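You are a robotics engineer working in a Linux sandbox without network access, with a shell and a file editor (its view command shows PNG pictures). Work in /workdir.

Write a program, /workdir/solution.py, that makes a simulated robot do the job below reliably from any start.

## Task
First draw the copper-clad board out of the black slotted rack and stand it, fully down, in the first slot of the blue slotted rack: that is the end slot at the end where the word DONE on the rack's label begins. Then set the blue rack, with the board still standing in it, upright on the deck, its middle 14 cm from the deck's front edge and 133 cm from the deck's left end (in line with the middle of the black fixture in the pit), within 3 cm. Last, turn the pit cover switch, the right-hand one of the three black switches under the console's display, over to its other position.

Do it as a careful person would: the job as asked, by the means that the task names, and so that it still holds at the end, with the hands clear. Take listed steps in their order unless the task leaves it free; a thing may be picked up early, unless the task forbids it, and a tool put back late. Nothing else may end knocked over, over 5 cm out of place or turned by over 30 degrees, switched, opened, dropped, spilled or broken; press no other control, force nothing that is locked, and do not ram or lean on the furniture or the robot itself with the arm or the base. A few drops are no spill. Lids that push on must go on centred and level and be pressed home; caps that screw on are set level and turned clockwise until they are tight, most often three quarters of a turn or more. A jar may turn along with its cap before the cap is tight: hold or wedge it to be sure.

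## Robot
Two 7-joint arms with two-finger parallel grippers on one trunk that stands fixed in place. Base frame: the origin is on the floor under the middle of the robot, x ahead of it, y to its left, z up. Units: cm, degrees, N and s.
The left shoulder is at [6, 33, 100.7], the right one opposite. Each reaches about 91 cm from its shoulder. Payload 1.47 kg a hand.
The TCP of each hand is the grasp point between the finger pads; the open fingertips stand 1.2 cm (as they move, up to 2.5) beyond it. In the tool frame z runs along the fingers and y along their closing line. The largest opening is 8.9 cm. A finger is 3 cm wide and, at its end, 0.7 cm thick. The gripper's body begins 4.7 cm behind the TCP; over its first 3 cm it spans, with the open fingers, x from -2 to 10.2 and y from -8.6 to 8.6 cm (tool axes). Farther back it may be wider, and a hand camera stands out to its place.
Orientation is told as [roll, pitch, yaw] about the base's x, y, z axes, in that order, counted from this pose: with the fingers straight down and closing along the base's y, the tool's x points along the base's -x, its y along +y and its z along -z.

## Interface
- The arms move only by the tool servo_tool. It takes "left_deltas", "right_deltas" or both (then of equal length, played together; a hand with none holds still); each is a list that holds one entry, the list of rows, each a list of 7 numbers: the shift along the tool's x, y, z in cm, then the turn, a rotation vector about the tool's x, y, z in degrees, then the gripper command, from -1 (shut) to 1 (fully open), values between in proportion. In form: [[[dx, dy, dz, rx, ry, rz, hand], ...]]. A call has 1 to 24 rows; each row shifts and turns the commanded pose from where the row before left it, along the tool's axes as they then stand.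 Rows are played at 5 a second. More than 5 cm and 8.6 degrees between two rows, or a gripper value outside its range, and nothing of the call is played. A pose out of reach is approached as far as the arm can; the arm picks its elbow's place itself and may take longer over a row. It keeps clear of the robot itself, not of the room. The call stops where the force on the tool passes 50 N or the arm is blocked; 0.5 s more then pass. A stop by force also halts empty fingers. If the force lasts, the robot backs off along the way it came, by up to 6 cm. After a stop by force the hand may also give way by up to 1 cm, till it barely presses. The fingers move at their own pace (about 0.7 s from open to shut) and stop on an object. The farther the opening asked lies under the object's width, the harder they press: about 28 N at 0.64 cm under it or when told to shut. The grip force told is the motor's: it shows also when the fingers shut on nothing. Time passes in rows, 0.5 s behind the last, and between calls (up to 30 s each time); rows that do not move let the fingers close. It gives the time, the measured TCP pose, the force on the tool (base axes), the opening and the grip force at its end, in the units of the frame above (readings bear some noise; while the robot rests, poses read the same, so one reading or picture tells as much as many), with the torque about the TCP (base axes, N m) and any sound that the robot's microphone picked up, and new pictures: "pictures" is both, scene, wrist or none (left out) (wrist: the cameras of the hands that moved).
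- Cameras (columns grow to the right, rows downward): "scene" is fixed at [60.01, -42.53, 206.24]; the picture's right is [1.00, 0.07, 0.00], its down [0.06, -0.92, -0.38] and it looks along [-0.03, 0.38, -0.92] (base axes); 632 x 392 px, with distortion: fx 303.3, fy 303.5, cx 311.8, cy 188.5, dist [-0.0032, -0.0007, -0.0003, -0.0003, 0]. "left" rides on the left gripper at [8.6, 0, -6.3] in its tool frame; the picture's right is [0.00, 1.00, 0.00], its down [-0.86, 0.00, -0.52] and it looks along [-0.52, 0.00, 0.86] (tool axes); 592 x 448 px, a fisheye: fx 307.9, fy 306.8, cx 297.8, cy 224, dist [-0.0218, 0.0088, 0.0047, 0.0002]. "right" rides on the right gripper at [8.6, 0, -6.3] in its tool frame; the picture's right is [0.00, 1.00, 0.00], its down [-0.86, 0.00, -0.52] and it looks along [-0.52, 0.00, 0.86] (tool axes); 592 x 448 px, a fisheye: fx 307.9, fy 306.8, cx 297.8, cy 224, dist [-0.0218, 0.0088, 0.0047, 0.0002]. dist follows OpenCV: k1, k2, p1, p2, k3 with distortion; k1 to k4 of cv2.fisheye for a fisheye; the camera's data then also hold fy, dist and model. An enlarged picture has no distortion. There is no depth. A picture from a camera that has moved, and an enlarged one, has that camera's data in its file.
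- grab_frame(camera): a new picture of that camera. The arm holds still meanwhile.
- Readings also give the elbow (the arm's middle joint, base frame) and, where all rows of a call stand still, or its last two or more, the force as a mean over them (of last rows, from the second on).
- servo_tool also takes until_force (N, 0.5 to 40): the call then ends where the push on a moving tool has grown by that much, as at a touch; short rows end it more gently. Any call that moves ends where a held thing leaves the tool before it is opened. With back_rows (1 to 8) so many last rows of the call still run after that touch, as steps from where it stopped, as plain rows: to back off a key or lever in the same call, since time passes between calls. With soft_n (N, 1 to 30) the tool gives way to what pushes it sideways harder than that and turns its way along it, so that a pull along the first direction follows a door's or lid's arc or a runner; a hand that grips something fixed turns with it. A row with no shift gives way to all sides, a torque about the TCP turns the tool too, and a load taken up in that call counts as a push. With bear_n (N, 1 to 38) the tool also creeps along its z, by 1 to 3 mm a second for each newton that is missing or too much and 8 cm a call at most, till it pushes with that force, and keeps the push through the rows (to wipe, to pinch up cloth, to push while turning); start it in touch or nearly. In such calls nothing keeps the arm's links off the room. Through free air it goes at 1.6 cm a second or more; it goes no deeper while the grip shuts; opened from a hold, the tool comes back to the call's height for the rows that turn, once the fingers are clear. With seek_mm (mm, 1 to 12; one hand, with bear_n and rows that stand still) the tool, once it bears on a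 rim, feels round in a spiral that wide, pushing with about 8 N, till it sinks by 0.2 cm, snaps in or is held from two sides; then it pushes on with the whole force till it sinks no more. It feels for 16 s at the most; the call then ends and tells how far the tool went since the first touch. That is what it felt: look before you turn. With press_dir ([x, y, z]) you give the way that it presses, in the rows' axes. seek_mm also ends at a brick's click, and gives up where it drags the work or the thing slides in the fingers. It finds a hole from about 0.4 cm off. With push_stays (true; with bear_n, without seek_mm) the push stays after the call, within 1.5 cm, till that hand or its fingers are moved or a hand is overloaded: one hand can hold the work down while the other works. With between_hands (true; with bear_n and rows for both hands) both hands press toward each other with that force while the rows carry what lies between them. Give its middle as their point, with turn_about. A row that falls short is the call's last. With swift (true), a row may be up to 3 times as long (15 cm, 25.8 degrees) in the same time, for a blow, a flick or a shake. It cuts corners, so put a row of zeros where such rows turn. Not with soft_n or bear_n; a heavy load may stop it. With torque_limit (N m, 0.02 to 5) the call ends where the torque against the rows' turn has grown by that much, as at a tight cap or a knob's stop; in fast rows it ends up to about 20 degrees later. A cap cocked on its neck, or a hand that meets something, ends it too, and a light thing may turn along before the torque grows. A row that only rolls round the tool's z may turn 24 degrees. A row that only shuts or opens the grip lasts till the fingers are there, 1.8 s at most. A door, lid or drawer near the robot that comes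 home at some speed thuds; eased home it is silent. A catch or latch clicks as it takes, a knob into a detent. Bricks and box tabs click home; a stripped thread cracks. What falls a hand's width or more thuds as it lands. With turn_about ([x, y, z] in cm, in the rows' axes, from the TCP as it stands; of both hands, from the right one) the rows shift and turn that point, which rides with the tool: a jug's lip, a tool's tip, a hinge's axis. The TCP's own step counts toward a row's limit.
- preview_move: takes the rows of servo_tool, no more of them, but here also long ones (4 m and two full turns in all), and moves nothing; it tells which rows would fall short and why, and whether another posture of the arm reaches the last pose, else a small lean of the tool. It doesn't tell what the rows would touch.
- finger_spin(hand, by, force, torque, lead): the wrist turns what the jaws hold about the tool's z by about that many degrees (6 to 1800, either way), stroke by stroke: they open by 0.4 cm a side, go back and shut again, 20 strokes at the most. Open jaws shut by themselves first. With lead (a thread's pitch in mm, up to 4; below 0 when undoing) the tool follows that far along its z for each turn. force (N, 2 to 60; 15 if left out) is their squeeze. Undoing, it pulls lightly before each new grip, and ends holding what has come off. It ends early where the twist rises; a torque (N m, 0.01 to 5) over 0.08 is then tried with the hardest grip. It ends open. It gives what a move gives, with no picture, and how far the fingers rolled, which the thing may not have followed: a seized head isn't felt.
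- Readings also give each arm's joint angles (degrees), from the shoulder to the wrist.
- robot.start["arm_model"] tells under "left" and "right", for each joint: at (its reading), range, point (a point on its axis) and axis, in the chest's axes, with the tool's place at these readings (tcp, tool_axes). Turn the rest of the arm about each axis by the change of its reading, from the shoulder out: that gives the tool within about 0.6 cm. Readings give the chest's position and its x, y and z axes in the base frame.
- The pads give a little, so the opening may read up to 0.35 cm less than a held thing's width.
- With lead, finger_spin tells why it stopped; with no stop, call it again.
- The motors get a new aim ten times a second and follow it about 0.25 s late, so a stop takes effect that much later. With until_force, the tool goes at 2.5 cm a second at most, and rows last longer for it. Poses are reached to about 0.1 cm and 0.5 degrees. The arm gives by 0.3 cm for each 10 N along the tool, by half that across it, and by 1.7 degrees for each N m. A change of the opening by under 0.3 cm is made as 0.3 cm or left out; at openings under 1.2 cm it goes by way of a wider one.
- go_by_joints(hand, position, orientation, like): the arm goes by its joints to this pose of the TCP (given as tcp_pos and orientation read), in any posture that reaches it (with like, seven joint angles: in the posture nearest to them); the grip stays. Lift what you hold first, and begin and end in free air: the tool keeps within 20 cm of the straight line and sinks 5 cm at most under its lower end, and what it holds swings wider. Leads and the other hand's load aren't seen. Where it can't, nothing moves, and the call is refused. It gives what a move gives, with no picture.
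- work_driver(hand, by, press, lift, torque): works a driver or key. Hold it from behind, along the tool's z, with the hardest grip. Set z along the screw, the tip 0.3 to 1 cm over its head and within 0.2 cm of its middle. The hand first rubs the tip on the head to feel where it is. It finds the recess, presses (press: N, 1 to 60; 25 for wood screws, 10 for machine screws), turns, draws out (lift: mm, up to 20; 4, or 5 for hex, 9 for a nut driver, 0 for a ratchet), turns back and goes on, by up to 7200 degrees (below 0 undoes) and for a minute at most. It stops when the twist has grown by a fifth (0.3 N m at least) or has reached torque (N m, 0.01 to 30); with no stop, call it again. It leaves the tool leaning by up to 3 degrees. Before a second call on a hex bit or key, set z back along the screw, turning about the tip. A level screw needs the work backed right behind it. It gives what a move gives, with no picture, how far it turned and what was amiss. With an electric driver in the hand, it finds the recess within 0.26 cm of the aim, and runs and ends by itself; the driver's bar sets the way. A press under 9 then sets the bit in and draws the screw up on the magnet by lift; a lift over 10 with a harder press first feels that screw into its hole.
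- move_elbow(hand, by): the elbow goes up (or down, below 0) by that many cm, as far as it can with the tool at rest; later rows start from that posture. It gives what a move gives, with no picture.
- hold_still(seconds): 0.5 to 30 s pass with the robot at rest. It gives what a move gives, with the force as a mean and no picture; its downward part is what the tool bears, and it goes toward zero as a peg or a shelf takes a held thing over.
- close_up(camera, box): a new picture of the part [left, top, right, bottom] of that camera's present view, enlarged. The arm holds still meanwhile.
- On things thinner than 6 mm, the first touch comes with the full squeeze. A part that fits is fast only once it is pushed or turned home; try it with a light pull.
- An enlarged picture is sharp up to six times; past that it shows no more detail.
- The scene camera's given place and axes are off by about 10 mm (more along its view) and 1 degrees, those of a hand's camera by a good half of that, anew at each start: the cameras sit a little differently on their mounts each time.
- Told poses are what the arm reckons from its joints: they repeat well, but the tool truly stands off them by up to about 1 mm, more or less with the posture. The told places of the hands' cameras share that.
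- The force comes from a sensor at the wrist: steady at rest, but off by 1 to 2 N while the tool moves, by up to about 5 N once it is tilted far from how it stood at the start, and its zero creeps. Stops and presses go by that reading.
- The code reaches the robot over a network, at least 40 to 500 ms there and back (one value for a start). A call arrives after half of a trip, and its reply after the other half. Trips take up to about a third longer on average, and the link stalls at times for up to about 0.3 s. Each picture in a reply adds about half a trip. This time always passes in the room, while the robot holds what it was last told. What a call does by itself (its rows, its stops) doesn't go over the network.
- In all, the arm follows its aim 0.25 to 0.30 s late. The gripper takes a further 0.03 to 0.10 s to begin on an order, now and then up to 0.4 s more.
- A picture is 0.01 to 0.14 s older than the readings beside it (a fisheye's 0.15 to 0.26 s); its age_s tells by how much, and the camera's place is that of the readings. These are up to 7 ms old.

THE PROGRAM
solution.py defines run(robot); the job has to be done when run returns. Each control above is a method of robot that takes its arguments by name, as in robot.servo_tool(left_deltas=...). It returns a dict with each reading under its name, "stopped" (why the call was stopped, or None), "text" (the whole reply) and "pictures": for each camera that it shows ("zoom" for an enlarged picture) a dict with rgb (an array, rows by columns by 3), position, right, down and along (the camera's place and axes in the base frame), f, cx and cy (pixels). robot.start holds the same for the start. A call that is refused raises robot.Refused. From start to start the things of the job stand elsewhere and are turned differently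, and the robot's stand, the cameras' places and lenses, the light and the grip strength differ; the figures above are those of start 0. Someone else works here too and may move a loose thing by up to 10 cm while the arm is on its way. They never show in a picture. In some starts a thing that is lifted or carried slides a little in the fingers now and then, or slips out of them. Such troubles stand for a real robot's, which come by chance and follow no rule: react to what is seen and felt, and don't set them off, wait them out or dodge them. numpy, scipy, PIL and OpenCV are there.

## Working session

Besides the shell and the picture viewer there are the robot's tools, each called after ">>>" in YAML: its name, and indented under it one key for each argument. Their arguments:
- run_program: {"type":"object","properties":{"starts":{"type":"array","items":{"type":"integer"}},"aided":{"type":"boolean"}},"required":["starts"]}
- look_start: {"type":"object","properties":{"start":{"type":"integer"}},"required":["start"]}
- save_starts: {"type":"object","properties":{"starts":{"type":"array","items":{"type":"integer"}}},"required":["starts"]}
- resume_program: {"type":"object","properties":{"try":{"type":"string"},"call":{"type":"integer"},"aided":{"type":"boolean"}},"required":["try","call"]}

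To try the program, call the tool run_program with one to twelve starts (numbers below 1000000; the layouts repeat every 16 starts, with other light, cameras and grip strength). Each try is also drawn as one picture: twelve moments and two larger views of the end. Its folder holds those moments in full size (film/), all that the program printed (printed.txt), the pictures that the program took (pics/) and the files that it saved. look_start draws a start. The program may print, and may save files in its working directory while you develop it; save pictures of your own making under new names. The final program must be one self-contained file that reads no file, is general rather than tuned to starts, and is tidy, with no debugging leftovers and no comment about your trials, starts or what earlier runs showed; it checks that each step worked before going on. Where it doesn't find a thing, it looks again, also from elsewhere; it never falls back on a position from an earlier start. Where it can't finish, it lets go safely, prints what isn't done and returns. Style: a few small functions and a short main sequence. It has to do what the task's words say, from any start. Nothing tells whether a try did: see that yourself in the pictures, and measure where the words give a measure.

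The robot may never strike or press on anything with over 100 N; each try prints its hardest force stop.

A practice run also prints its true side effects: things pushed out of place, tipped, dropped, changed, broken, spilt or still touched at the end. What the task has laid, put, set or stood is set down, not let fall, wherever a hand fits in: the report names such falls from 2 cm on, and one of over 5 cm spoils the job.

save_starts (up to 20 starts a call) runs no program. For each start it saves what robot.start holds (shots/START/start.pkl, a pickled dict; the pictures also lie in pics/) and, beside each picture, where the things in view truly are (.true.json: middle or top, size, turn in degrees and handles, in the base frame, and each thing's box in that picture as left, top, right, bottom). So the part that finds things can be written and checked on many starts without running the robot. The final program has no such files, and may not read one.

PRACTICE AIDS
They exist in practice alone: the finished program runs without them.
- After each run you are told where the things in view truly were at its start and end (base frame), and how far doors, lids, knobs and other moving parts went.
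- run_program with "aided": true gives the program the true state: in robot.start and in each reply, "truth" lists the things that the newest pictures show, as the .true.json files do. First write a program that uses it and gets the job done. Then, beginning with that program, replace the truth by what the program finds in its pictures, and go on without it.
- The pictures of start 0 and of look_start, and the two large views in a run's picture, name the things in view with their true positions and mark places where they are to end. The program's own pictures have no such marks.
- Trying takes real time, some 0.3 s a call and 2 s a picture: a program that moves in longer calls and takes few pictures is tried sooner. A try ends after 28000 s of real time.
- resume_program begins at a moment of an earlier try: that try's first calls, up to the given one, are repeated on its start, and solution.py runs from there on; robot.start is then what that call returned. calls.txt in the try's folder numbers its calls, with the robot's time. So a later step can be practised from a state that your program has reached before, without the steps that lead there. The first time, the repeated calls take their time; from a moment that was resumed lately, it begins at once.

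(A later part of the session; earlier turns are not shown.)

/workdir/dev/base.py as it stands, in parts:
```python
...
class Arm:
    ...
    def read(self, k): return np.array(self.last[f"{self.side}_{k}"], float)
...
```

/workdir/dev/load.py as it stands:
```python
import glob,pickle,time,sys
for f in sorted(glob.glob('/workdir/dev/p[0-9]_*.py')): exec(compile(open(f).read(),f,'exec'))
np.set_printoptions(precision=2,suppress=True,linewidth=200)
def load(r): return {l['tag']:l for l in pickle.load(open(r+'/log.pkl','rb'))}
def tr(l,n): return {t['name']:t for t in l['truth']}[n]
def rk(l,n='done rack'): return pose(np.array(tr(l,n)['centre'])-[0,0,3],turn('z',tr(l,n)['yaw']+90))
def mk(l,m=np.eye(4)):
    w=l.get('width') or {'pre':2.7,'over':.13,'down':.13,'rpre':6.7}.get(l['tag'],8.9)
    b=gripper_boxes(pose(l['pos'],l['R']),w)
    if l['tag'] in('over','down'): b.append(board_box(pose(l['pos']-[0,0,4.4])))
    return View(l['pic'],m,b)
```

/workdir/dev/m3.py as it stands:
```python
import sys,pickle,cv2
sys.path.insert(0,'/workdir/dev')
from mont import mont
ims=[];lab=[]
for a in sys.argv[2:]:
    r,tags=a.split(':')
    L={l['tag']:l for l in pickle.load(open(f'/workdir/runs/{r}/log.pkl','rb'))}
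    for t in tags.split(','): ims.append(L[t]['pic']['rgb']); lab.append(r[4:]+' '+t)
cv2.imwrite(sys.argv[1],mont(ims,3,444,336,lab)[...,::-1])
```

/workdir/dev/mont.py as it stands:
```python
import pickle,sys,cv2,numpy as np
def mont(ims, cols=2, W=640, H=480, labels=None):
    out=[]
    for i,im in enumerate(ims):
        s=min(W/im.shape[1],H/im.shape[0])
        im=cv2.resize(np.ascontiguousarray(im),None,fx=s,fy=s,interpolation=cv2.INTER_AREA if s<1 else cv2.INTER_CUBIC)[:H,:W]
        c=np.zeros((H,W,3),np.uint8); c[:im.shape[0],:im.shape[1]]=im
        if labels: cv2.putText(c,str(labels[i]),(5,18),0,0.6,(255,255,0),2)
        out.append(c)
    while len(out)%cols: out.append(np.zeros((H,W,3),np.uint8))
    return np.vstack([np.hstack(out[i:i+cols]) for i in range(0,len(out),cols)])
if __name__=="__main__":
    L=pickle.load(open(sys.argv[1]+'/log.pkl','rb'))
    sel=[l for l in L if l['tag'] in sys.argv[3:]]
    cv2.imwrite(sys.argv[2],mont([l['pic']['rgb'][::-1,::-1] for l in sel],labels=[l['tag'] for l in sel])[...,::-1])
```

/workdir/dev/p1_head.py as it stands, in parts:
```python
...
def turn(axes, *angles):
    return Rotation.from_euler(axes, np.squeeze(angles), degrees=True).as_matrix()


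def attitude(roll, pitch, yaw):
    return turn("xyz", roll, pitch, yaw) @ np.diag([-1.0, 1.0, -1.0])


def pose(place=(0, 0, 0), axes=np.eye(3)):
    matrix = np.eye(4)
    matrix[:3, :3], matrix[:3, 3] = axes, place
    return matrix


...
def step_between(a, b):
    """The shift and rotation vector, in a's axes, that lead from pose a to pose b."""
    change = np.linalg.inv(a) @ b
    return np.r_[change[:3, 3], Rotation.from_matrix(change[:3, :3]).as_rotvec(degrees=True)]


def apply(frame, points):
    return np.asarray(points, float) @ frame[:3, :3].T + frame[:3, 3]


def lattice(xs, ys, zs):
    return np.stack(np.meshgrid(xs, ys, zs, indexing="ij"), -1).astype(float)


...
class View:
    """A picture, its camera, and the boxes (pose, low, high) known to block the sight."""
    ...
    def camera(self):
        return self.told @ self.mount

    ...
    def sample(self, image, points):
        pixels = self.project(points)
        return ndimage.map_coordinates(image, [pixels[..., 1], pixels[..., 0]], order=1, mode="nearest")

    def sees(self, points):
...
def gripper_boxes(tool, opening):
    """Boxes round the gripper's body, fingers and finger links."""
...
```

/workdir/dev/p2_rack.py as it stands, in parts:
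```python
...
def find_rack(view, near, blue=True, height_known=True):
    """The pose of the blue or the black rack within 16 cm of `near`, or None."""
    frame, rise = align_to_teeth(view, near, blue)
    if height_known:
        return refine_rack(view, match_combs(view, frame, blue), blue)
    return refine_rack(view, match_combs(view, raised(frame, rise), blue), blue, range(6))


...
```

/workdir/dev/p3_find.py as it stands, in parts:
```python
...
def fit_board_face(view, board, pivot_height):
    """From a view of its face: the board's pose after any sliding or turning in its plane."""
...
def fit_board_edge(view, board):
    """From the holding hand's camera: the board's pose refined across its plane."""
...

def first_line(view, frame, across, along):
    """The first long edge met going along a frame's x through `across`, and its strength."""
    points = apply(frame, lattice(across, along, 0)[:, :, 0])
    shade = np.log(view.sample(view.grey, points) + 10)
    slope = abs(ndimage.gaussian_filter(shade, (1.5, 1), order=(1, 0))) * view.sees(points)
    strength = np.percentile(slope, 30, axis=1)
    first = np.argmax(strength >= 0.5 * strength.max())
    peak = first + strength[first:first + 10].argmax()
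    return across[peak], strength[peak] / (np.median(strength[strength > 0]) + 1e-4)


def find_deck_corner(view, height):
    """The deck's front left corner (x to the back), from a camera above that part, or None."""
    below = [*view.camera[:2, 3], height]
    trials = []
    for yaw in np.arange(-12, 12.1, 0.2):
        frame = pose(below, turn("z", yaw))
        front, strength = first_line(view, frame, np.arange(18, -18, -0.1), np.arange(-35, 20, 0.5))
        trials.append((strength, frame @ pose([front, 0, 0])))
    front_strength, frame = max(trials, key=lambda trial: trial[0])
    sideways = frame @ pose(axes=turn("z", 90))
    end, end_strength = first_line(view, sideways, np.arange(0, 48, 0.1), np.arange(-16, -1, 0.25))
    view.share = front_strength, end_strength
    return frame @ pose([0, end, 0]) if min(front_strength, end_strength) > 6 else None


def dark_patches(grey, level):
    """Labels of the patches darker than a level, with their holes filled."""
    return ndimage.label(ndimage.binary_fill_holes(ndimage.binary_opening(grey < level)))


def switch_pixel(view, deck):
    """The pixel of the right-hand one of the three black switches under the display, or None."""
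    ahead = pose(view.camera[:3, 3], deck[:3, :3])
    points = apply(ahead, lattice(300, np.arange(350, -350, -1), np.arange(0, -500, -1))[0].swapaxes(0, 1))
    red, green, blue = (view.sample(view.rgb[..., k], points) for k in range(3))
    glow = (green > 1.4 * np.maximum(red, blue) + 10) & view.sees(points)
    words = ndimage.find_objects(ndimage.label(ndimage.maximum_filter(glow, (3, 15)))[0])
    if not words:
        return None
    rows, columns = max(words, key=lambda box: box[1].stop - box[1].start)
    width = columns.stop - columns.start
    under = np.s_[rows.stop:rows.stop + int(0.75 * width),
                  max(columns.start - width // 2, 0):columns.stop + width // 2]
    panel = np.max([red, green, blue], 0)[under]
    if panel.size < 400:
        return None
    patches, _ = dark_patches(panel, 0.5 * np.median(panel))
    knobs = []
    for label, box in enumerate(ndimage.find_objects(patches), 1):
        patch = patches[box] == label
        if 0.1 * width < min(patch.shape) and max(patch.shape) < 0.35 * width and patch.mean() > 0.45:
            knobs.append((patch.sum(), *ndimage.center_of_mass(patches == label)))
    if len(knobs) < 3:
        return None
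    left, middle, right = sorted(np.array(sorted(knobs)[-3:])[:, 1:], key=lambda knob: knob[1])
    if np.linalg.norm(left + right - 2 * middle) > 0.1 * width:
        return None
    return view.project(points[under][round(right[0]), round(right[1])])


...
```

View /tmp/a.png

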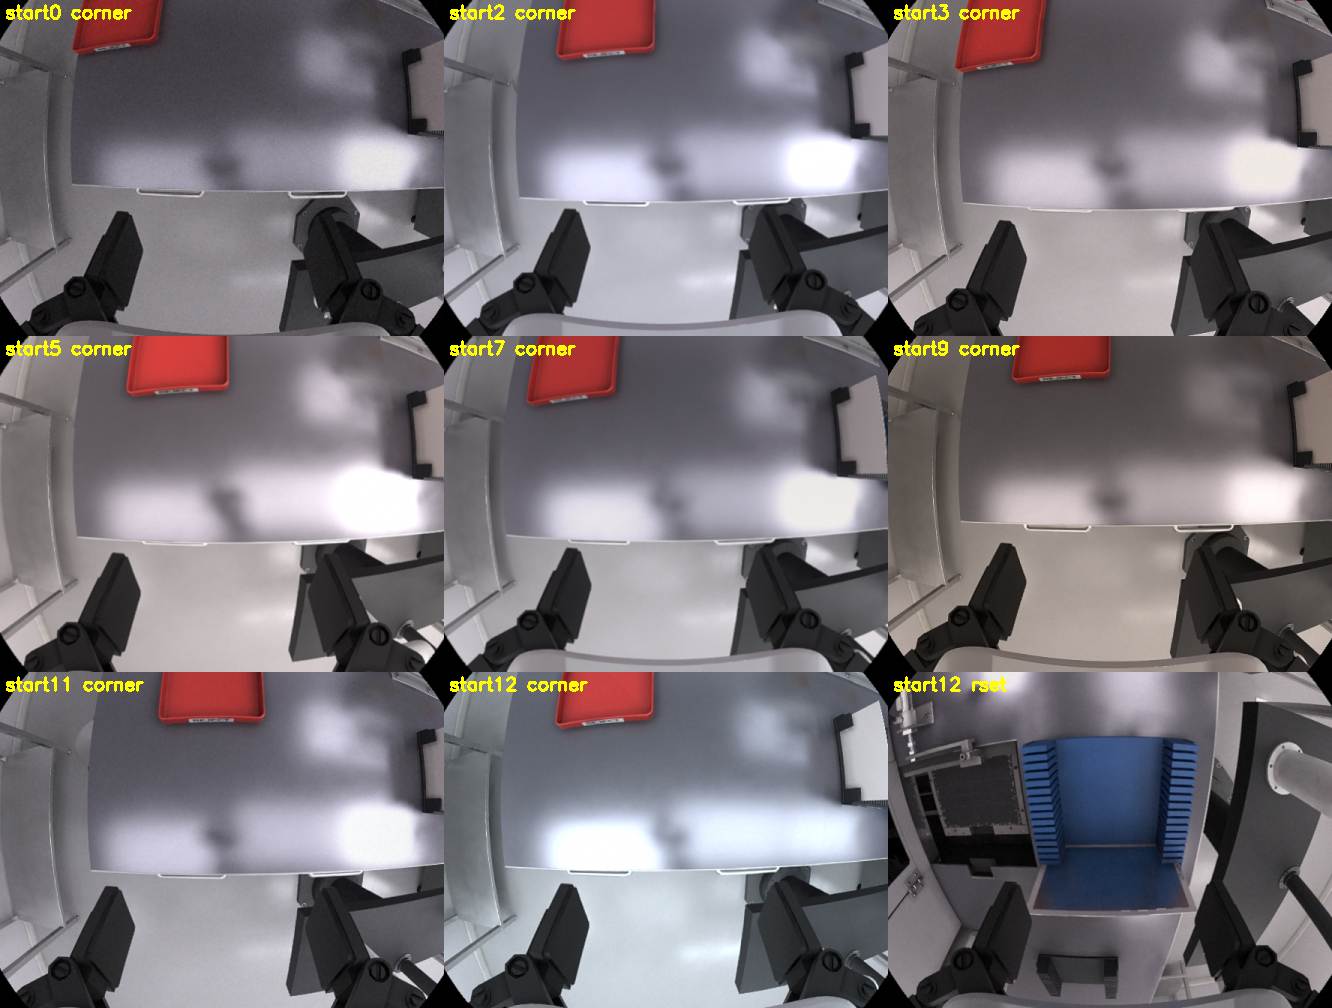

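View /workdir/start0/pics/000_scene.png

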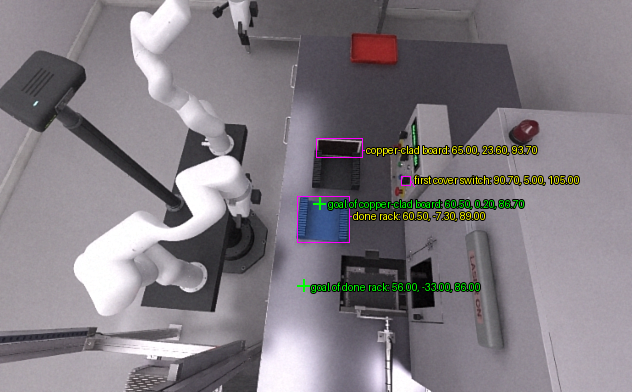

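```bash
cd /workdir && python3 -c "import matplotlib; print(matplotlib.__version__)"; cat > dev/t8.py <<'E'
exec(open('/workdir/dev/load.py').read())
M=pickle.load(open('/tmp/mounts.pkl','rb')); A=np.array
def sharp(v,frame,across,along):
    P=apply(frame,lattice(across,along,0)[:,:,0])
    r,g,b=(np.log(v.sample(v.rgb[...,k],P)+10) for k in range(3))
    out=[]
    for s in ((r+g+b)/3, b-g):
        d=ndimage.gaussian_filter(s,(1.5,1),order=(1,0))-ndimage.gaussian_filter(s,(6,1),order=(1,0))
        out.append(np.median(d*v.sees(P),1))
    return out
rows=[]
for r in sorted(glob.glob('/workdir/runs/004*')):
    L=load(r); m=M[r]; sw=A(tr(L['con1'],'first cover switch')['pivot']); v=mk(L['corner'],m)
    C=pose([sw[0]-50,sw[1]+95,86])
    im=np.full((120,1300,3),255,np.uint8)
    for x0,(fr,ac,al) in zip((0,500),((C,np.arange(18,-12,-.1),np.arange(-55,-5,.5)),(C@pose(axes=turn('z',90)),np.arange(-30,15,.1),np.arange(-22,-1,.25)))):
        o=sharp(v,fr,ac,al)
        z=x0+int(np.argmin(abs(ac))*1.6); cv2.line(im,(z,0),(z,120),(0,200,0))
        for p,c,k in zip(o,((0,0,0),(0,0,255)),(2500,8000)):
            cv2.polylines(im,[np.c_[x0+np.arange(len(p))*1.6,60-p*k].astype(np.int32)],False,c)
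        print(r[-7:],[ (round(abs(p[abs(ac)<.6]).max()*1e3,1), round(abs(p[:np.argmin(abs(ac))-12]).max()*1e3,1), round(np.median(abs(p))*1e3,2)) for p in o],end='  ')
    print()
    rows.append(im)
cv2.imwrite('/tmp/a.png',np.vstack(rows))
E
python3 dev/t8.py | sed 's/np.float[0-9]*//g'
```

```text
_start0 [((7.3), (1.5), (0.21)), ((2.1), (0.9), (0.11))]  _start0 [((32.8), (2.5), (0.63)), ((5.3), (1.5), (0.35))]  
start11 [((33.6), (1.4), (0.07)), ((6.4), (0.5), (0.06))]  start11 [((31.6), (3.9), (0.41)), ((5.6), (0.9), (0.19))]  
start12 [((11.8), (1.6), (0.05)), ((1.7), (0.8), (0.05))]  start12 [((18.6), (1.1), (0.22)), ((2.4), (1.1), (0.12))]  
_start2 [((28.8), (1.0), (0.05)), ((5.5), (0.4), (0.03))]  _start2 [((28.1), (2.5), (0.18)), ((5.1), (0.4), (0.1))]  
_start3 [((37.5), (1.0), (0.1)), ((6.6), (0.5), (0.04))]  _start3 [((35.2), (2.9), (0.29)), ((5.8), (1.3), (0.13))]  
_start5 [((15.7), (1.2), (0.05)), ((5.2), (0.3), (0.05))]  _start5 [((24.2), (1.5), (0.21)), ((4.2), (0.5), (0.13))]  
_start7 [((22.4), (1.0), (0.05)), ((4.1), (0.3), (0.02))]  _start7 [((4.1), (0.8), (0.16)), ((3.4), (0.7), (0.08))]  
_start9 [((0.2), (1.2), (0.07)), ((4.8), (0.4), (0.05))]  _start9 [((36.3), (1.3), (0.3)), ((3.9), (0.7), (0.16))]  Traceback (most recent call last):
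  File "<string>", line 1, in <module>
    import matplotlib; print(matplotlib.__version__)
    ^^^^^^^^^^^^^^^^^
ModuleNotFoundError: No module named 'matplotlib'
```

View /tmp/a.png

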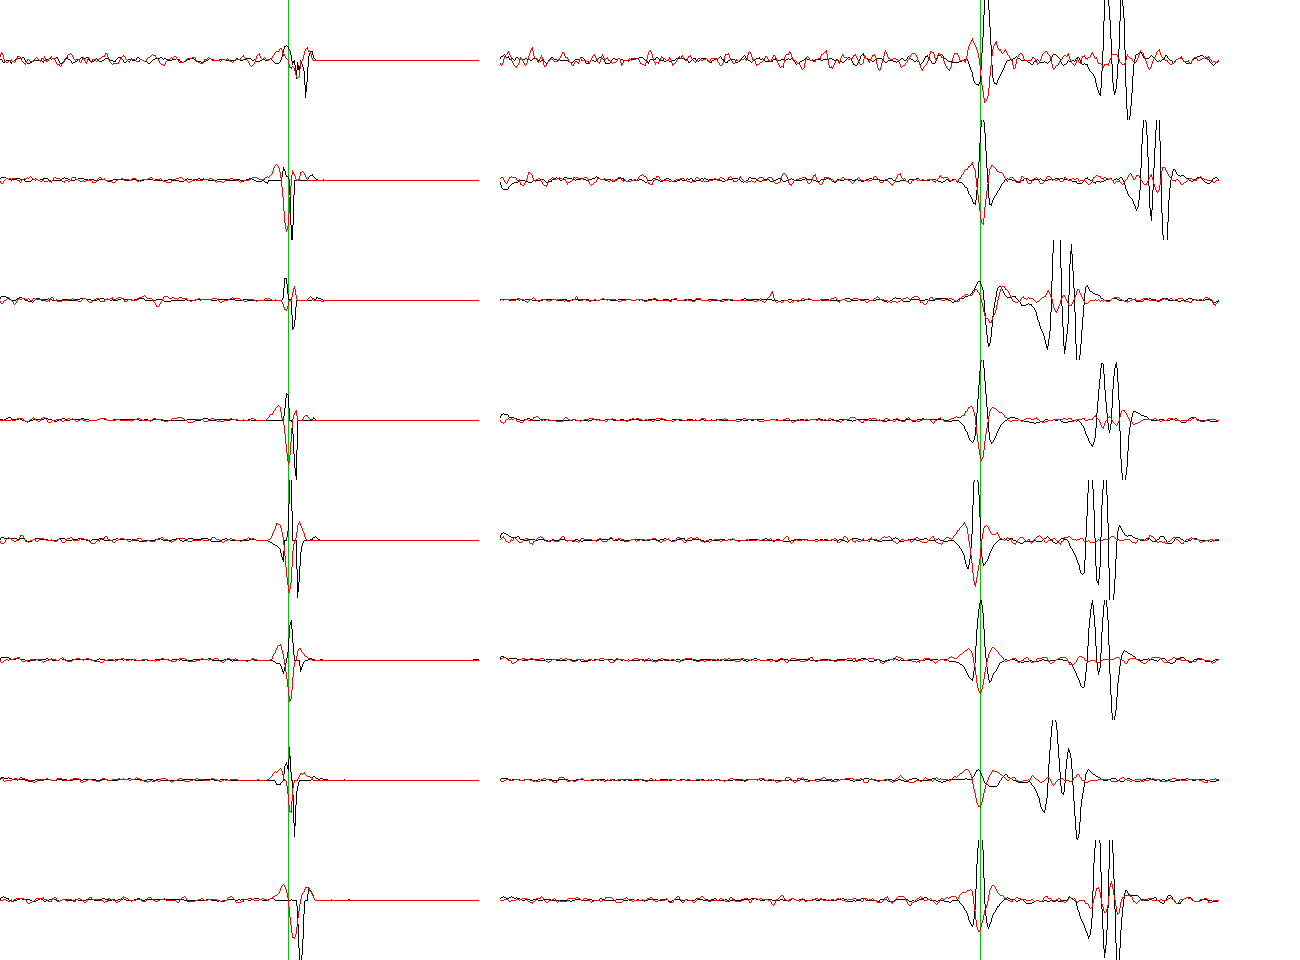

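```bash
cd /workdir && python3 - <<'E'
import re
s=open('dev/p3_find.py').read()
a=s.index('def first_line'); b=s.index('def dark_patches')
s=s[:a]+'''def first_line(view, frame, across, along):
    """The first long sharp edge met going along a frame's x through `across`, and its strength."""
    points = apply(frame, lattice(across, along, 0)[:, :, 0])
    red, green, blue = (np.log(view.sample(view.rgb[..., k], points) + 10) for k in range(3))
    layers = np.array([(red + green + blue) / 3, 2.5 * (blue - green)])
    fine, coarse = (ndimage.gaussian_filter(layers, (0, width, 3), order=(0, 1, 0)) for width in (1.5, 6))
    strength = np.median(np.linalg.norm(fine - coarse, axis=0) * view.sees(points), axis=1)
    first = np.argmax(strength > 0.004 + 2 * np.median(strength))
    peak = first + strength[first:first + 10].argmax()
    return across[peak], strength[peak] * (first > 0)


def find_deck_corner(view, height):
    """The deck's front left corner (x to the back), from a camera above that part, or None."""
    trials = []
    for yaw in np.arange(-10, 10.1, 0.2):
        frame = pose([*view.camera[:2, 3], height], turn("z", yaw))
        front, strength = first_line(view, frame, np.arange(14, -20, -0.1), np.arange(-35, 20, 0.5))
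        trials.append((strength, frame @ pose([front, 0, 0])))
    front_strength, frame = max(trials, key=lambda trial: trial[0])
    sideways = frame @ pose(axes=turn("z", 90))
    end, end_strength = first_line(view, sideways, np.arange(0, 48, 0.1), np.arange(-22, -1, 0.25))
    view.share = front_strength, end_strength
    return frame @ pose([0, end, 0]) if front_strength and end_strength else None


'''+s[b:]
open('dev/p3_find.py','w').write(s)
E
cat > dev/t8.py <<'E'
exec(open('/workdir/dev/load.py').read())
M=pickle.load(open('/tmp/mounts.pkl','rb')); A=np.array
for r in sorted(glob.glob('/workdir/runs/004*')):
    L=load(r); m=M[r]; sw=A(tr(L['con1'],'first cover switch')['pivot']); v=mk(L['corner'],m)
    t=time.time(); d=find_deck_corner(v,86); print(r[-7:],step_between(pose([sw[0]-50,sw[1]+95,86]),d)[[0,1,5]],A(v.share)*1000,apply(d,[14,-133,0])-sw+[36,38,19],time.time()-t)
E
python3 dev/t8.py
```

```text
_start0 [-1.68  0.13  1.8 ] [60.8  31.88] [2.49 0.64 0.  ] 7.100126504898071
start11 [-0.18  0.24 -0.2 ] [45.6  34.77] [-0.65  0.19  0.  ] 5.678905725479126
start12 [-1.84  0.21  2.  ] [45.17 17.65] [2.79 0.78 0.  ] 6.7956764698028564
_start2 [-0.49  0.    0.6 ] [48.17 30.51] [0.9  0.16 0.  ] 6.681149005889893
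_start3 [-0.15 -0.25 -0.  ] [48.96 38.31] [-0.15 -0.25  0.  ] 7.063676118850708
_start5 [ 0.07  0.1  -0.4 ] [35.13 26.74] [-0.86  0.    0.  ] 7.368704557418823
_start7 [-0.5  -0.18  0.6 ] [34.33  9.75] [ 0.89 -0.03  0.  ] 7.227210521697998
_start9 [-1.33 -0.17  1.  ] [33.02 31.78] [0.99 0.1  0.  ] 6.750295639038086
```

```bash
cd /workdir && python3 - <<'E'
import re
s=open('dev/p3_find.py').read()
a=s.index('def first_line'); b=s.index('def dark_patches')
s=s[:a]+'''def sharp_edges(view, points):
    """How sharply brightness or hue change along the first axis of a 1 mm grid; 0 within noise."""
    red, green, blue = (np.log(view.sample(view.rgb[..., k], points) + 10) for k in range(3))
    layers = np.array([(red + green + blue) / 3, 2.5 * (blue - green)])
    fine, coarse = (ndimage.gaussian_filter(layers, (0, width, 3), order=(0, 1, 0)) for width in (1.5, 6))
    strength = np.linalg.norm(fine - coarse, axis=0)
    return np.clip(strength - 0.004 - 2 * np.median(strength), 0, 0.03) * view.sees(points)


def find_front_edge(views, height):
    """A frame on the deck's front edge, x to the back: the longest line across all the views."""
    points, votes = [], []
    for view in views:
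        grid = lattice(np.arange(-30, 5, 0.1), np.arange(-35, 35, 0.25), 0)[:, :, 0]
        grid += [*view.camera[:2, 3], height]
        strength = sharp_edges(view, grid)
        points.extend(grid[strength > 0])
        votes.extend(strength[strength > 0])
    points, votes, trials = np.array(points), np.array(votes), []
    for yaw in np.arange(-12, 12.1, 0.1):
        tally, xs = np.histogram(points @ turn("z", yaw)[:, 0], 1000, (0, 100), weights=votes)
        tally = ndimage.gaussian_filter(tally, 1.5)
        trials.append((tally.max(), pose(axes=turn("z", yaw)) @ pose([xs[tally.argmax()], 0, height])))
    tally, frame = max(trials, key=lambda trial: trial[0])
    view.share = tally
    return frame if tally > 1 else None


def find_deck_corner(view, front):
    """The front edge's frame moved to the deck's left end: the first long edge left of the camera."""
    ys = apply(np.linalg.inv(front), view.camera[:3, 3])[1] + np.arange(0, 48, 0.1)
    grid = apply(front, lattice(np.arange(1, 22, 0.25), ys, 0)[:, :, 0].swapaxes(0, 1))
    strength = np.median(sharp_edges(view, grid), axis=1)
    first = np.argmax(strength > 0)
    view.share = strength[first:first + 10].max()
    return front @ pose([0, ys[first + strength[first:first + 10].argmax()], 0]) if first else None


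'''+s[b:]
open('dev/p3_find.py','w').write(s)
E
cat > dev/t8.py <<'E'
exec(open('/workdir/dev/load.py').read())
M=pickle.load(open('/tmp/mounts.pkl','rb')); A=np.array
for r in sorted(glob.glob('/workdir/runs/004*')):
    L=load(r); m=M[r]; sw=A(tr(L['con1'],'first cover switch')['pivot']); v=mk(L['corner'],m)
    t=time.time(); f=find_front_edge([mk(L['c0'],m),v],86); s=v.share; d=find_deck_corner(v,f); print(r[-7:],step_between(pose([sw[0]-50,sw[1]+95,86]),d)[[0,1,5]],s,A(v.share)*1000,apply(d,[14,-133,0])-sw+[36,38,19],time.time()-t)
E
python3 dev/t8.py; python3 dev/m3.py /tmp/a.png 004_start5:obs0,obs1,obs2,obs3,over,down 004_start11:obs2,con1,con2
```

```text
_start0 [-1.    0.38  0.4 ] 8.284517 24.403475 [-0.07  0.48  0.  ] 1.0357213020324707
start11 [-0.3  0.1 -0. ] 6.5519495 27.108461 [-0.3  0.1  0. ] 0.6110858917236328
start12 [-0.57  0.45  0.2 ] 7.4212284 16.526655 [-0.1  0.5  0. ] 0.5527770519256592
_start2 [-0.23  0.14 -0.1 ] 6.9705715 24.924997 [-0.46  0.11  0.  ] 0.43250370025634766
_start3 [ 0.02 -0.19 -0.3 ] 7.661415 30.0 [-0.67 -0.26  0.  ] 0.3593881130218506
_start5 [-0.27 -0.    0.1 ] 6.6793118 21.017788 [-0.04  0.02  0.  ] 0.4347217082977295
_start7 [-0.48 -0.08  0.1 ] 7.1115327 3.672169 [-0.25 -0.06  0.  ] 0.3581657409667969
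_start9 [-0.92 -0.05  0.3 ] 7.6045647 30.0 [-0.23  0.02  0.  ] 0.4569110870361328
```

View /tmp/a.png

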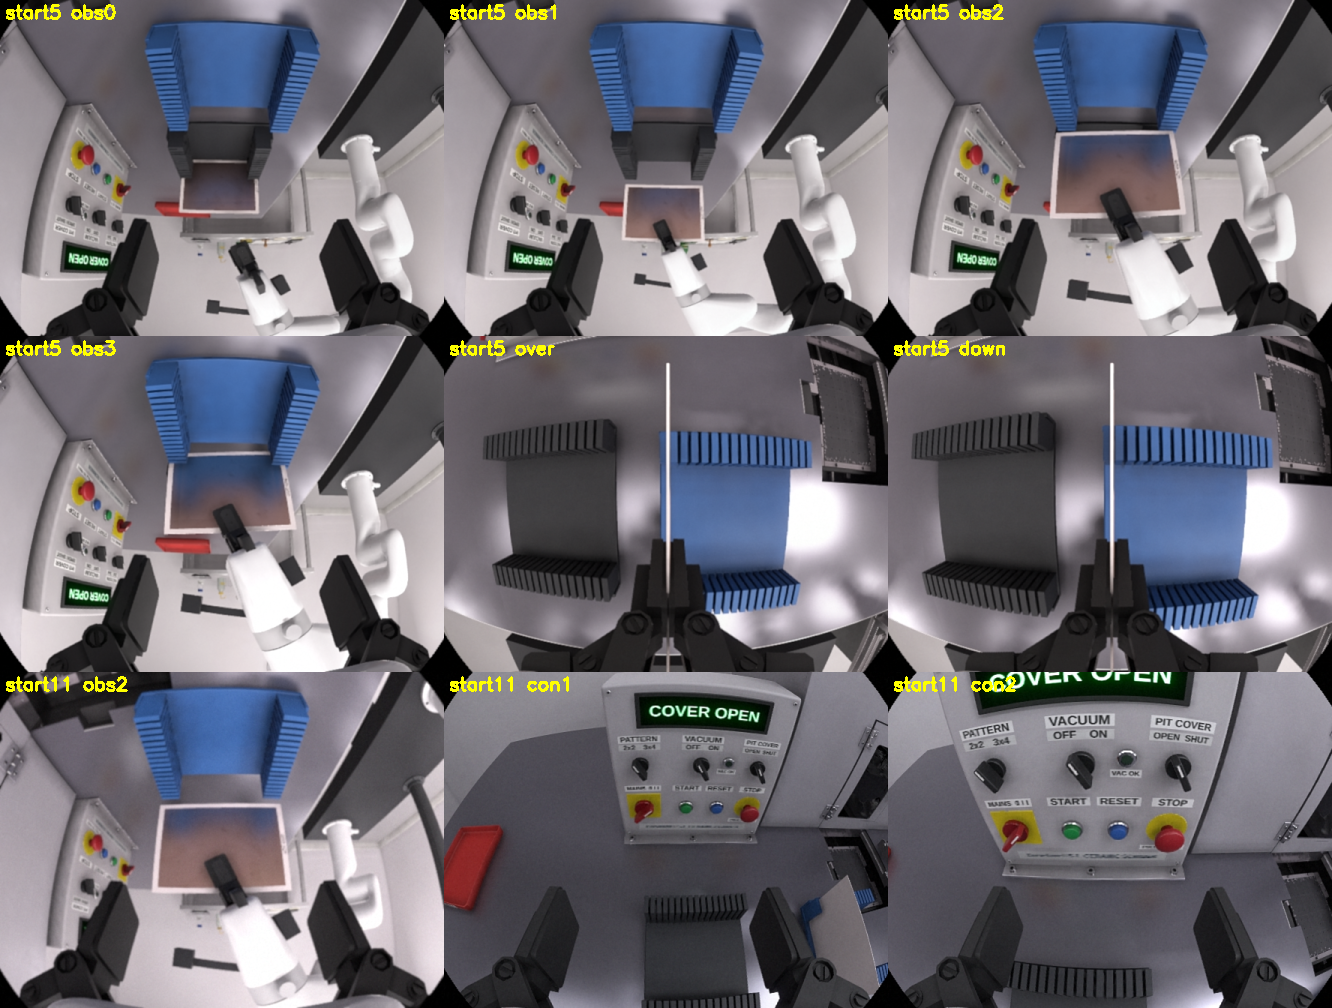

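```bash
cd /workdir && cat > dev/t9.py <<'E'
exec(open('/workdir/dev/load.py').read())
M=pickle.load(open('/tmp/mounts.pkl','rb')); A=np.array
for r in sorted(glob.glob('/workdir/runs/004*')):
    L=load(r); T=rk(L['c0']); print(r[-7:])
    v=mk(L['obs0']); s=find_rack(v,T,True,False)
    if s is None: print('no rack',v.share); continue
    print('  rack',step_between(T,s),v.share)
    m=np.linalg.inv(v.told)@T@np.linalg.inv(s)@v.told
    for t in('obs0','obs1','obs2','obs3'):
        if t not in L: continue
        b=tr(L[t],'copper-clad board'); B=pose(b['centre'])
        v=mk(L[t],m); t0=time.time(); f=fit_board_face(v,pose([.5,0,1])@B,4.4)
        print('  ',t,None if f is None else step_between(B,f)[[0,2,4]],b['tilt'],A(v.share),round(time.time()-t0,1))
    for t in('over','down'):
        if t not in L: continue
        l=L[t]; b=tr(l,'copper-clad board'); tool=pose(l['pos'],l['R']); B=tool@np.linalg.inv(pose([0,0,4.4],attitude(0,25,180)))
        v=View(l['pic'],M[r],gripper_boxes(tool,.13)); f=fit_board_edge(v,B)
        print('  ',t,step_between(B,f)[[1,5]],round(v.share,2),'true',apply(np.linalg.inv(B),b['centre']),b['yaw']+90-np.degrees(np.arctan2(B[1,0],B[0,0])))
E
python3 dev/t9.py
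```

```text
_start0
  rack [-0.22 -0.06  0.18 -0.33 -0.16 -0.44] 0.9795918367346939
   obs0 [-0.09 -0.01  0.41] 89 [0.21 0.7 ] 0.4
   obs1 [ 0.05 -0.05  0.72] 90 [0.26 0.64] 0.4
   obs2 [-0.07 -0.01  0.49] 90 [0.26 0.52] 0.4
   obs3 [ 0.1  -0.01 -0.37] 90 [0.2  0.62] 0.3
   over [-0. -0.] 1.0 true [ 0.03  0.1  -0.01] -80.30000000000003
   down [ 0. -0.] 1.0 true [-0.04  0.13 -0.03] -0.3422620661110865
start11
  rack [ 0.4  -0.53 -0.17 -0.02 -0.46 -1.07] 0.9540816326530612
   obs0 [-0.13 -0.06  0.44] 89 [0.21 0.69] 0.4
   obs1 [-0.43 -0.05 -0.56] 90 [0.25 0.55] 0.3
   obs2 [-0.17 -0.09 -0.43] 90 [0.27 0.44] 0.4
   obs3 [-0.24 -0.04  0.32] 90 [0.19 0.52] 0.4
   over [0.08 0.04] 1.0 true [0.03 0.07 0.11] 74.226785002677
   down [0.08 0.14] 1.0 true [ 0.05 -0.01  0.04] -65.91547597300624
start12
  rack [ 0.03  0.3  -0.23  0.44 -0.54 -0.23] 0.9897959183673469
   obs0 [-0.07 -0.02  0.27] 89 [0.18 0.66] 0.4
   obs1 [0.07 0.09 0.57] 90 [0.2  0.73] 0.4
   obs2 [0.06 0.04 0.57] 90 [0.22 0.61] 0.4
   obs3 [ 0.05  0.03 -0.17] 90 [0.14 0.58] 0.4
   over [ 0. -0.] 0.35 true [-0.1  -0.04  0.05] -85.85773761225683
   down [ 0. -0.] 0.27 true [-0.05  0.01  0.01] 16.126785196943032
_start2
  rack [-0.33  0.31 -0.25  0.31  0.35 -0.26] 0.9872448979591837
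   obs0 [-0.1  -0.03  0.02] 89 [0.22 0.67] 0.4
   obs1 [ 0.06 -0.09  0.08] 90 [0.26 0.81] 0.4
   obs2 [ 0.07 -0.03 -0.19] 90 [0.26 0.52] 0.4
   obs3 [-0.01 -0.09  0.12] 90 [0.19 0.59] 0.4
   over [0.   0.32] 1.0 true [-0.02  0.05  0.02] 93.18452351135674
   down [0.01 0.19] 1.0 true [0.05 0.03 0.01] 201.65773793406103
_start3
  rack [ 0.32 -0.07 -0.13 -0.12 -0.61 -0.36] 0.9846938775510204
   obs0 [0.06 0.02 0.28] 89 [0.22 0.67] 0.4
   obs1 [-0.07  0.03 -0.14] 90 [0.26 0.67] 0.4
   obs2 [-0.07  0.02 -0.34] 90 [0.27 0.45] 0.4
   obs3 [-0.2  -0.04  0.  ] 90 [0.21 0.62] 0.4
   over [0.09 0.03] 1.0 true [-0.02  0.05 -0.05] 65.0690472121647
   down [0.04 0.03] 1.0 true [ 0.02  0.08 -0.03] 0.7267857727731535
_start5
  rack [-1.03  0.18  0.16 -0.05  0.45 -0.84] 0.9846938775510204
   obs0 [-0.09 -0.03  0.  ] 89 [0.22 0.64] 0.3
   obs1 [0.   0.03 0.27] 90 [0.28 0.67] 0.4
   obs2 [ 0.02  0.02 -2.02] 90 [0.28 0.64] 0.4
   obs3 [-0.14 -0.06 -2.77] 90 [0.21 0.58] 0.3
   over [-0.04 -0.1 ] 0.85 true [ 0.04 -0.04 -1.25] 90.04226187287557
   down [-0.05 -0.18] 0.85 true [ 0.05 -0.1  -1.18] 92.01547185185245
_start7
  rack [ 0.63 -0.32  0.39 -0.03 -0.53 -0.26] 0.9260204081632653
   obs0 [-0.19  0.02  0.66] 89 [0.2  0.67] 0.4
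   obs1 [-0.05  0.01  0.13] 90 [0.25 0.48] 0.4
   obs2 None 90 [0.26 0.39] 0.4
   obs3 [-0.16 -0.02  0.24] 90 [0.19 0.62] 0.4
   over [-0.01  0.32] 1.0 true [ 0.05 -0.02 -0.  ] -56.11547648864325
   down [-0.04  0.34] 1.0 true [0.1  0.02 0.03] -1.1154759730062205
_start9
  rack [ 0.08 -0.02  0.05  0.41  0.13 -0.14] 0.9591836734693877
   obs0 [-0.11 -0.03  0.57] 89 [0.21 0.69] 0.4
   obs1 [0.01 0.08 0.91] 90 [0.25 0.53] 0.4
   obs2 None 90 [0.25 0.39] 0.4
   obs3 [ 0.02 -0.06 -0.14] 90 [0.18 0.48] 0.3
   over [ 0.14 -0.1 ] 1.0 true [ 0.09 -0.02 -0.01] -75.87321191224413
   down [ 0.07 -0.02] 1.0 true [ 0.06 -0.04 -0.02] 181.1
```

```bash
cd /workdir && cat > dev/t10.py <<'E'
exec(open('/workdir/dev/load.py').read())
from mont import mont
M=pickle.load(open('/tmp/mounts.pkl','rb')); A=np.array; ims=[]
for r in sorted(glob.glob('/workdir/runs/004*')):
    L=load(r); T=rk(L['c0']); print(r[-7:],end=' ')
    v=mk(L['obs0']); s=find_rack(v,T,True,False)
    m=np.linalg.inv(v.told)@T@np.linalg.inv(s)@v.told
    b=tr(L['obs2'],'copper-clad board'); B=pose(b['centre']); v=mk(L['obs2'],m)
    P=apply(B,lattice(np.arange(-11,11,.05),0,np.arange(8.5,-8.5,-.05))[:,0].swapaxes(0,1))
    im=np.dstack([v.sample(v.rgb[...,k],P) for k in range(3)]); ims.append(im.astype(np.uint8))
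    g=im.min(2); px=np.gradient(g[100:240].mean(0)); pz=np.gradient(g[:,np.r_[70:150,290:370]].mean(1))
    x0=px[25:70].argmin()+25; x1=px[370:415].argmax()+370; z0=pz[30:70].argmin()+30; z1=pz[270:310].argmax()+270
    print(9.5-(x1-x0)*.025,6.9-(z1-z0)*.025)
cv2.imwrite('/tmp/a.png',mont(ims[:6],3,440,340)[...,::-1])
E
python3 dev/t10.py
```

```text
_start0 0.7750000000000004 0.7000000000000002
start11 0.8249999999999993 0.7000000000000002
start12 0.7750000000000004 0.6749999999999998
_start2 0.7750000000000004 0.6500000000000004
_start3 0.8249999999999993 0.7249999999999996
_start5 0.8249999999999993 0.7249999999999996
_start7 0.8249999999999993 0.7249999999999996
_start9 0.8249999999999993 0.75
```

View /tmp/a.png

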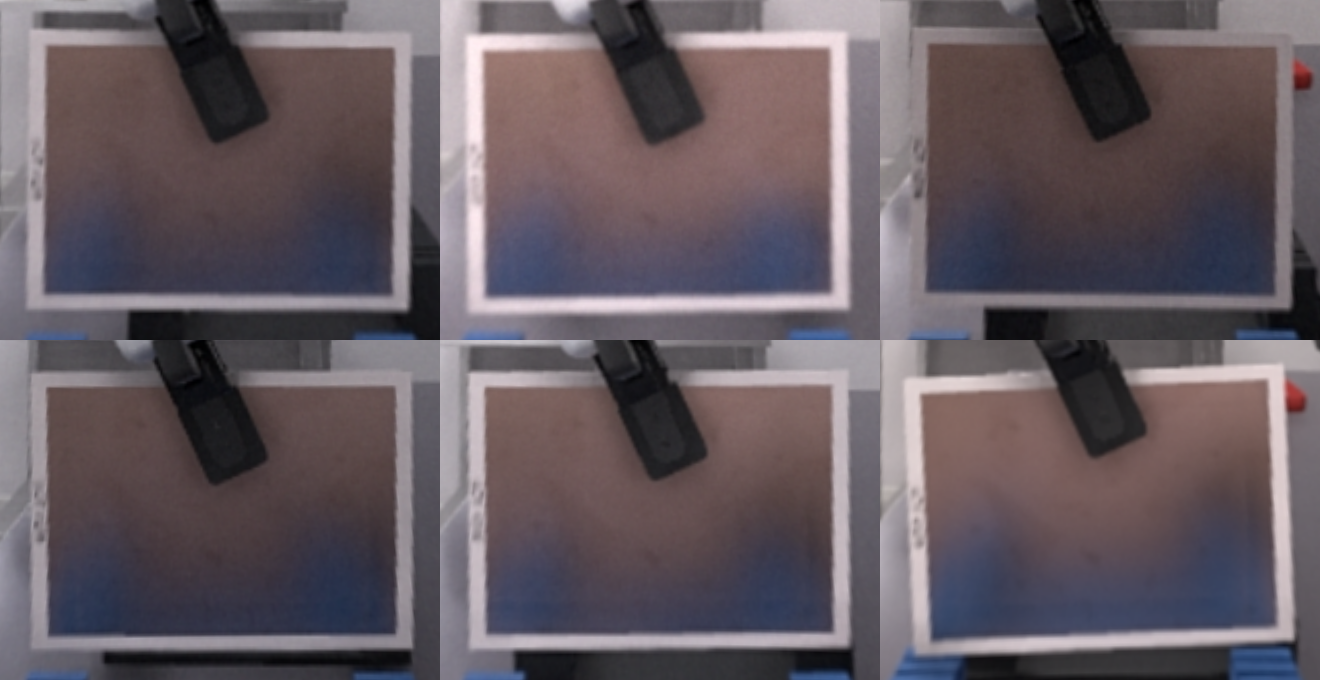

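```bash
cd /workdir && sed -i 's/^BOARD_HALF, BOARD_THICKNESS, BORDER = .*/BOARD_HALF, BOARD_THICKNESS, BORDER = np.array([9.5, 6.9]), 0.13, np.array([0.8, 0.7])/' dev/p1_head.py && python3 dev/t9.py | grep obs | awk '{print $1,$(NF-2),$(NF-1)}' | tr '\n' ' '; cat > dev/t11.py <<'E'
exec(open('/workdir/dev/load.py').read())
from mont import mont
src=open('/workdir/dev/p3_find.py').read().replace("    knobs = []\n","    knobs = []\n    ims.append(np.dstack([panel,panel,np.where(patches>0,255,panel)]).astype(np.uint8))\n")
exec(src)
M=pickle.load(open('/tmp/mounts.pkl','rb')); A=np.array; ims=[]
for r in sorted(glob.glob('/workdir/runs/004*')):
    L=load(r)
    for t in('con1','con2'): print(switch_pixel(mk(L[t],M[r]),pose()),end=' ')
cv2.imwrite('/tmp/a.png',mont(ims,4,330,130)[...,::-1])
E
python3 dev/t11.py
```

```text
obs0 [0.21 0.88] obs1 [0.26 0.95] obs2 [0.23 0.94] obs3 [0.19 0.78] obs0 [0.2 0.83] obs1 [0.24 0.95] obs2 [0.25 0.95] obs3 [0.19 0.81] obs0 [0.17 0.84] obs1 [0.19 0.91] obs2 [0.21 0.94] obs3 [0.15 0.84] obs0 [0.2 0.83] obs1 [0.24 0.95] obs2 [0.25 0.95] obs3 [0.18 0.81] obs0 [0.21 0.83] obs1 [0.25 0.95] obs2 [0.27 0.94] obs3 [0.19 0.81] obs0 [0.21 0.81] obs1 [0.27 0.95] obs2 [0.27 0.92] obs3 [0.21 0.88] obs0 [0.19 0.83] obs1 [0.24 0.97] obs2 [0.26 0.94] obs3 0.8 ] obs0 [0.2 0.84] obs1 [0.24 0.95] obs2 [0.25 0.95] obs3 [0.18 0.75] [387.32 134.23] [390.72 134.17] None [388.41 131.52] [348.38 127.27] [391.39 126.04] [381.74 132.43] [386.39 133.12] [382.62 136.3 ] [387.75 137.17] [387.2  130.52] [388.92 133.83] [344.47 135.  ] [384.94 137.19] [379.44 129.39] [383.42 129.26] 
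```

View /tmp/a.png

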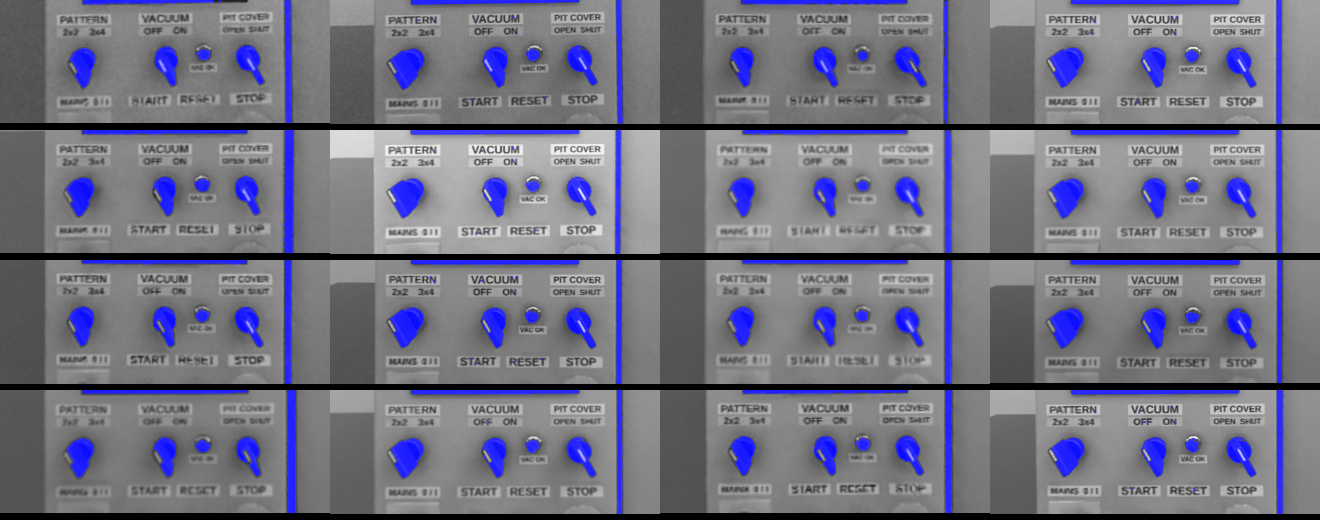

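```bash
cd /workdir && sed -i 's/patch.mean() > 0.45/patch.mean() > 0.25/' dev/p3_find.py && cat dev/kin.py && cat > /tmp/l.py <<'E'
import json,glob,pickle,numpy as np
for i in range(16):
    T={t['name']:t for t in (lambda j: j if isinstance(j,list) else j.get('things',j))(json.load(open(glob.glob(f'/workdir/shots/{i}/pics/*scene.true.json')[0])))}
    s=pickle.load(open(f'/workdir/shots/{i}/start.pkl','rb'))
    r=np.array(T['done rack']['centre']); w=r+[-10.4,7.5,15.6+22.4]-[6,33,100.7]
    print(i,r,T['copper-clad board']['centre'],round(np.linalg.norm(w),1),s['left_tcp_pos'],s['right_tcp_pos'])
E
python3 /tmp/l.py; grep -n "con3\|sw" dev/e2.py | head -20; head -30 runs/004_start0/calls.txt | cut -c1-200
```

```text
import pickle,numpy as np
from scipy.spatial.transform import Rotation as Rot
from scipy.optimize import least_squares
M=pickle.load(open('/workdir/shots/0/start.pkl','rb'))['arm_model']
DOWN=np.diag([-1.,1,-1])
def ori(r=0,p=0,y=0): return Rot.from_euler("xyz",[r,p,y],degrees=True).as_matrix()@DOWN
def fk(side,q):
    m=M[side]; R=np.eye(3); t=np.zeros(3); pts=[]
    for a,p,d in zip(m['axis'],m['point'],np.array(q)-m['at']):
        p=np.array(p); pts.append(R@p+t+[0,0,100.7])
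        r=Rot.from_rotvec(np.array(a)*d,degrees=True).as_matrix()
        t=t+R@(p-r@p); R=R@r
    return R@m['tcp']+t+[0,0,100.7], R@np.array(m['tool_axes']).T, pts
def ik(side,p,R,q0,w=0.002):
    lo,hi=np.array(M[side]['range']).T
    def f(q):
        a,b,_=fk(side,q)
        return np.r_[a-p,Rot.from_matrix(b.T@R).as_rotvec()*30,w*(q-q0)]
    s=least_squares(f,np.clip(q0,lo+1,hi-1),bounds=(lo,hi))
    return s.x,np.linalg.norm(s.fun[:6])
if __name__=="__main__":
    np.set_printoptions(precision=0,suppress=True)
    for name,R in [('near0',ori()),('near-15',ori(0,-15,0)),('far15',ori(0,15,180)),('far25',ori(0,25,180)),('far35',ori(0,35,180))]:
        print(name)
        for p in [(65,23.6,99),(55,28.6,99),(65,23.6,112),(60.5,0.2,105.5),(55.7,-12.2,105.5),(52,-21,105.5),(63,-19,105.5),(69,-5,105.5)]:
            q,e=ik('left',np.array(p),R,np.array([30,20,0,60,0,90,-140 if 'near' in name else 30.]))
            print('  ',p,q,round(e,1),fk('left',q)[2][3])
    for yaw in (0,-10):
      for p in [(90,5,105),(80,10,105),(85,0,105),(70,10,105)]:
        for roll in (-30,0,30):
            R=Rot.from_euler('x',roll,degrees=True).as_matrix()@ori(0,90,180); R=Rot.from_euler('z',yaw,degrees=True).as_matrix()@R
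            q,e=ik('left',np.array(p),R,np.array([30,40,0,60,60,40,-30.]))
            print('  ',yaw,p,roll,q,round(e,1),fk('left',q)[2][3])
0 [60.5 -7.3 89. ] [65.0, 23.6, 93.7] 60.9 [26.82, 53.76, 125.39] [36.42, -14.44, 118.94]
1 [ 56.2 -11.4  89. ] [60.0, 23.6, 93.7] 60.3 [36.02, 15.53, 125.5] [37.12, -12.35, 120.34]
2 [ 57.6 -10.2  89. ] [60.0, 23.6, 93.7] 60.5 [35.55, 16.47, 123.13] [29.2, -13.17, 128.84]
3 [58.4 -6.3 89. ] [60.0, 23.6, 93.7] 58.9 [36.2, 14.87, 123.11] [30.18, -10.83, 127.37]
4 [ 55.2 -13.2  89. ] [60.0, 18.6, 93.7] 60.8 [30.59, 9.41, 124.64] [33.6, -20.1, 126.09]
5 [53.4 -6.4 89. ] [55.0, 23.6, 93.7] 55.5 [36.14, 15.0, 118.68] [30.71, -9.15, 127.77]
6 [57.1 -9.  89. ] [60.0, 23.6, 93.7] 59.5 [36.1, 15.22, 119.44] [36.45, -14.41, 120.44]
7 [57.8 -1.4 89. ] [60.0, 28.6, 93.7] 55.9 [34.7, 18.23, 124.7] [38.3, -8.16, 121.26]
8 [ 51.3 -10.5  89. ] [55.0, 18.6, 93.7] 56.6 [36.98, 12.8, 121.59] [36.55, -14.04, 122.18]
9 [55.4 -7.9 89. ] [60.0, 23.6, 93.7] 57.7 [28.81, 14.08, 127.34] [29.21, -13.22, 127.03]
10 [ 55.7 -19.7  89. ] [60.0, 18.6, 93.7] 65.4 [30.58, 9.62, 127.77] [36.26, -14.69, 122.27]
11 [ 52.7 -19.6  89. ] [55.0, 18.6, 93.7] 63.6 [37.72, 10.42, 121.11] [33.19, -20.74, 118.98]
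12 [51.9 -1.3 89. ] [55.0, 28.6, 93.7] 51.7 [31.44, 63.94, 119.28] [37.75, -10.2, 122.22]
13 [55.7 -5.7 89. ] [60.0, 23.6, 93.7] 56.7 [29.65, 12.14, 128.04] [37.19, -12.26, 123.11]
14 [ 54.3 -17.2  89. ] [60.0, 23.6, 93.7] 62.9 [35.53, 16.57, 122.74] [34.72, -17.97, 126.33]
15 [ 56.7 -13.9  89. ] [60.0, 18.6, 93.7] 62.2 [30.02, 11.21, 127.54] [34.1, -19.29, 120.6]
9:    board, rack = upd(robot.start, "start"); sw = np.array(T["first cover switch"]["pivot"])
42:        goal = sw + [-36, -38, 0]
47:        L.move(sw + [-14, 2, 4], H(-30, 17)); L.show("presw"); L.snap("presw")
49:        L.move(sw + [-8, 0, 0], H(-30, 17)); L.show("presw")
50:        L.move(sw + [-3.9, 0, 0], H(-30, 17), step=0.4, until_force=8); L.show("sw"); L.snap("sw")
51:        L.set_grip(-1); L.show("swgrip")
54:            L.move(p, H(a, 17), turn=4); L.show(f"turn {a}"); print(truth(L.last).get("first cover switch", {}).get("now"), L.last.get("sound"))
1 5.2 s go_by_joints
2 7.9 s go_by_joints
3 8.2 s grab_frame
4 9.9 s servo_tool
5 10.1 s grab_frame
6 12.2 s servo_tool
7 12.5 s grab_frame
8 14.2 s servo_tool
9 14.4 s grab_frame
10 16.6 s servo_tool
11 16.8 s grab_frame
12 19.5 s servo_tool
13 19.8 s grab_frame
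14 23.0 s servo_tool
15 23.2 s grab_frame
16 26.7 s servo_tool
17 27.0 s grab_frame
18 29.9 s servo_tool
19 30.1 s grab_frame
20 31.9 s servo_tool
21 32.1 s grab_frame
22 36.2 s servo_tool
23 37.6 s servo_tool
24 39.2 s servo_tool
25 40.8 s servo_tool
26 42.4 s servo_tool
27 42.6 s grab_frame
28 45.9 s servo_tool
29 49.1 s servo_tool
30 52.3 s servo_tool
```

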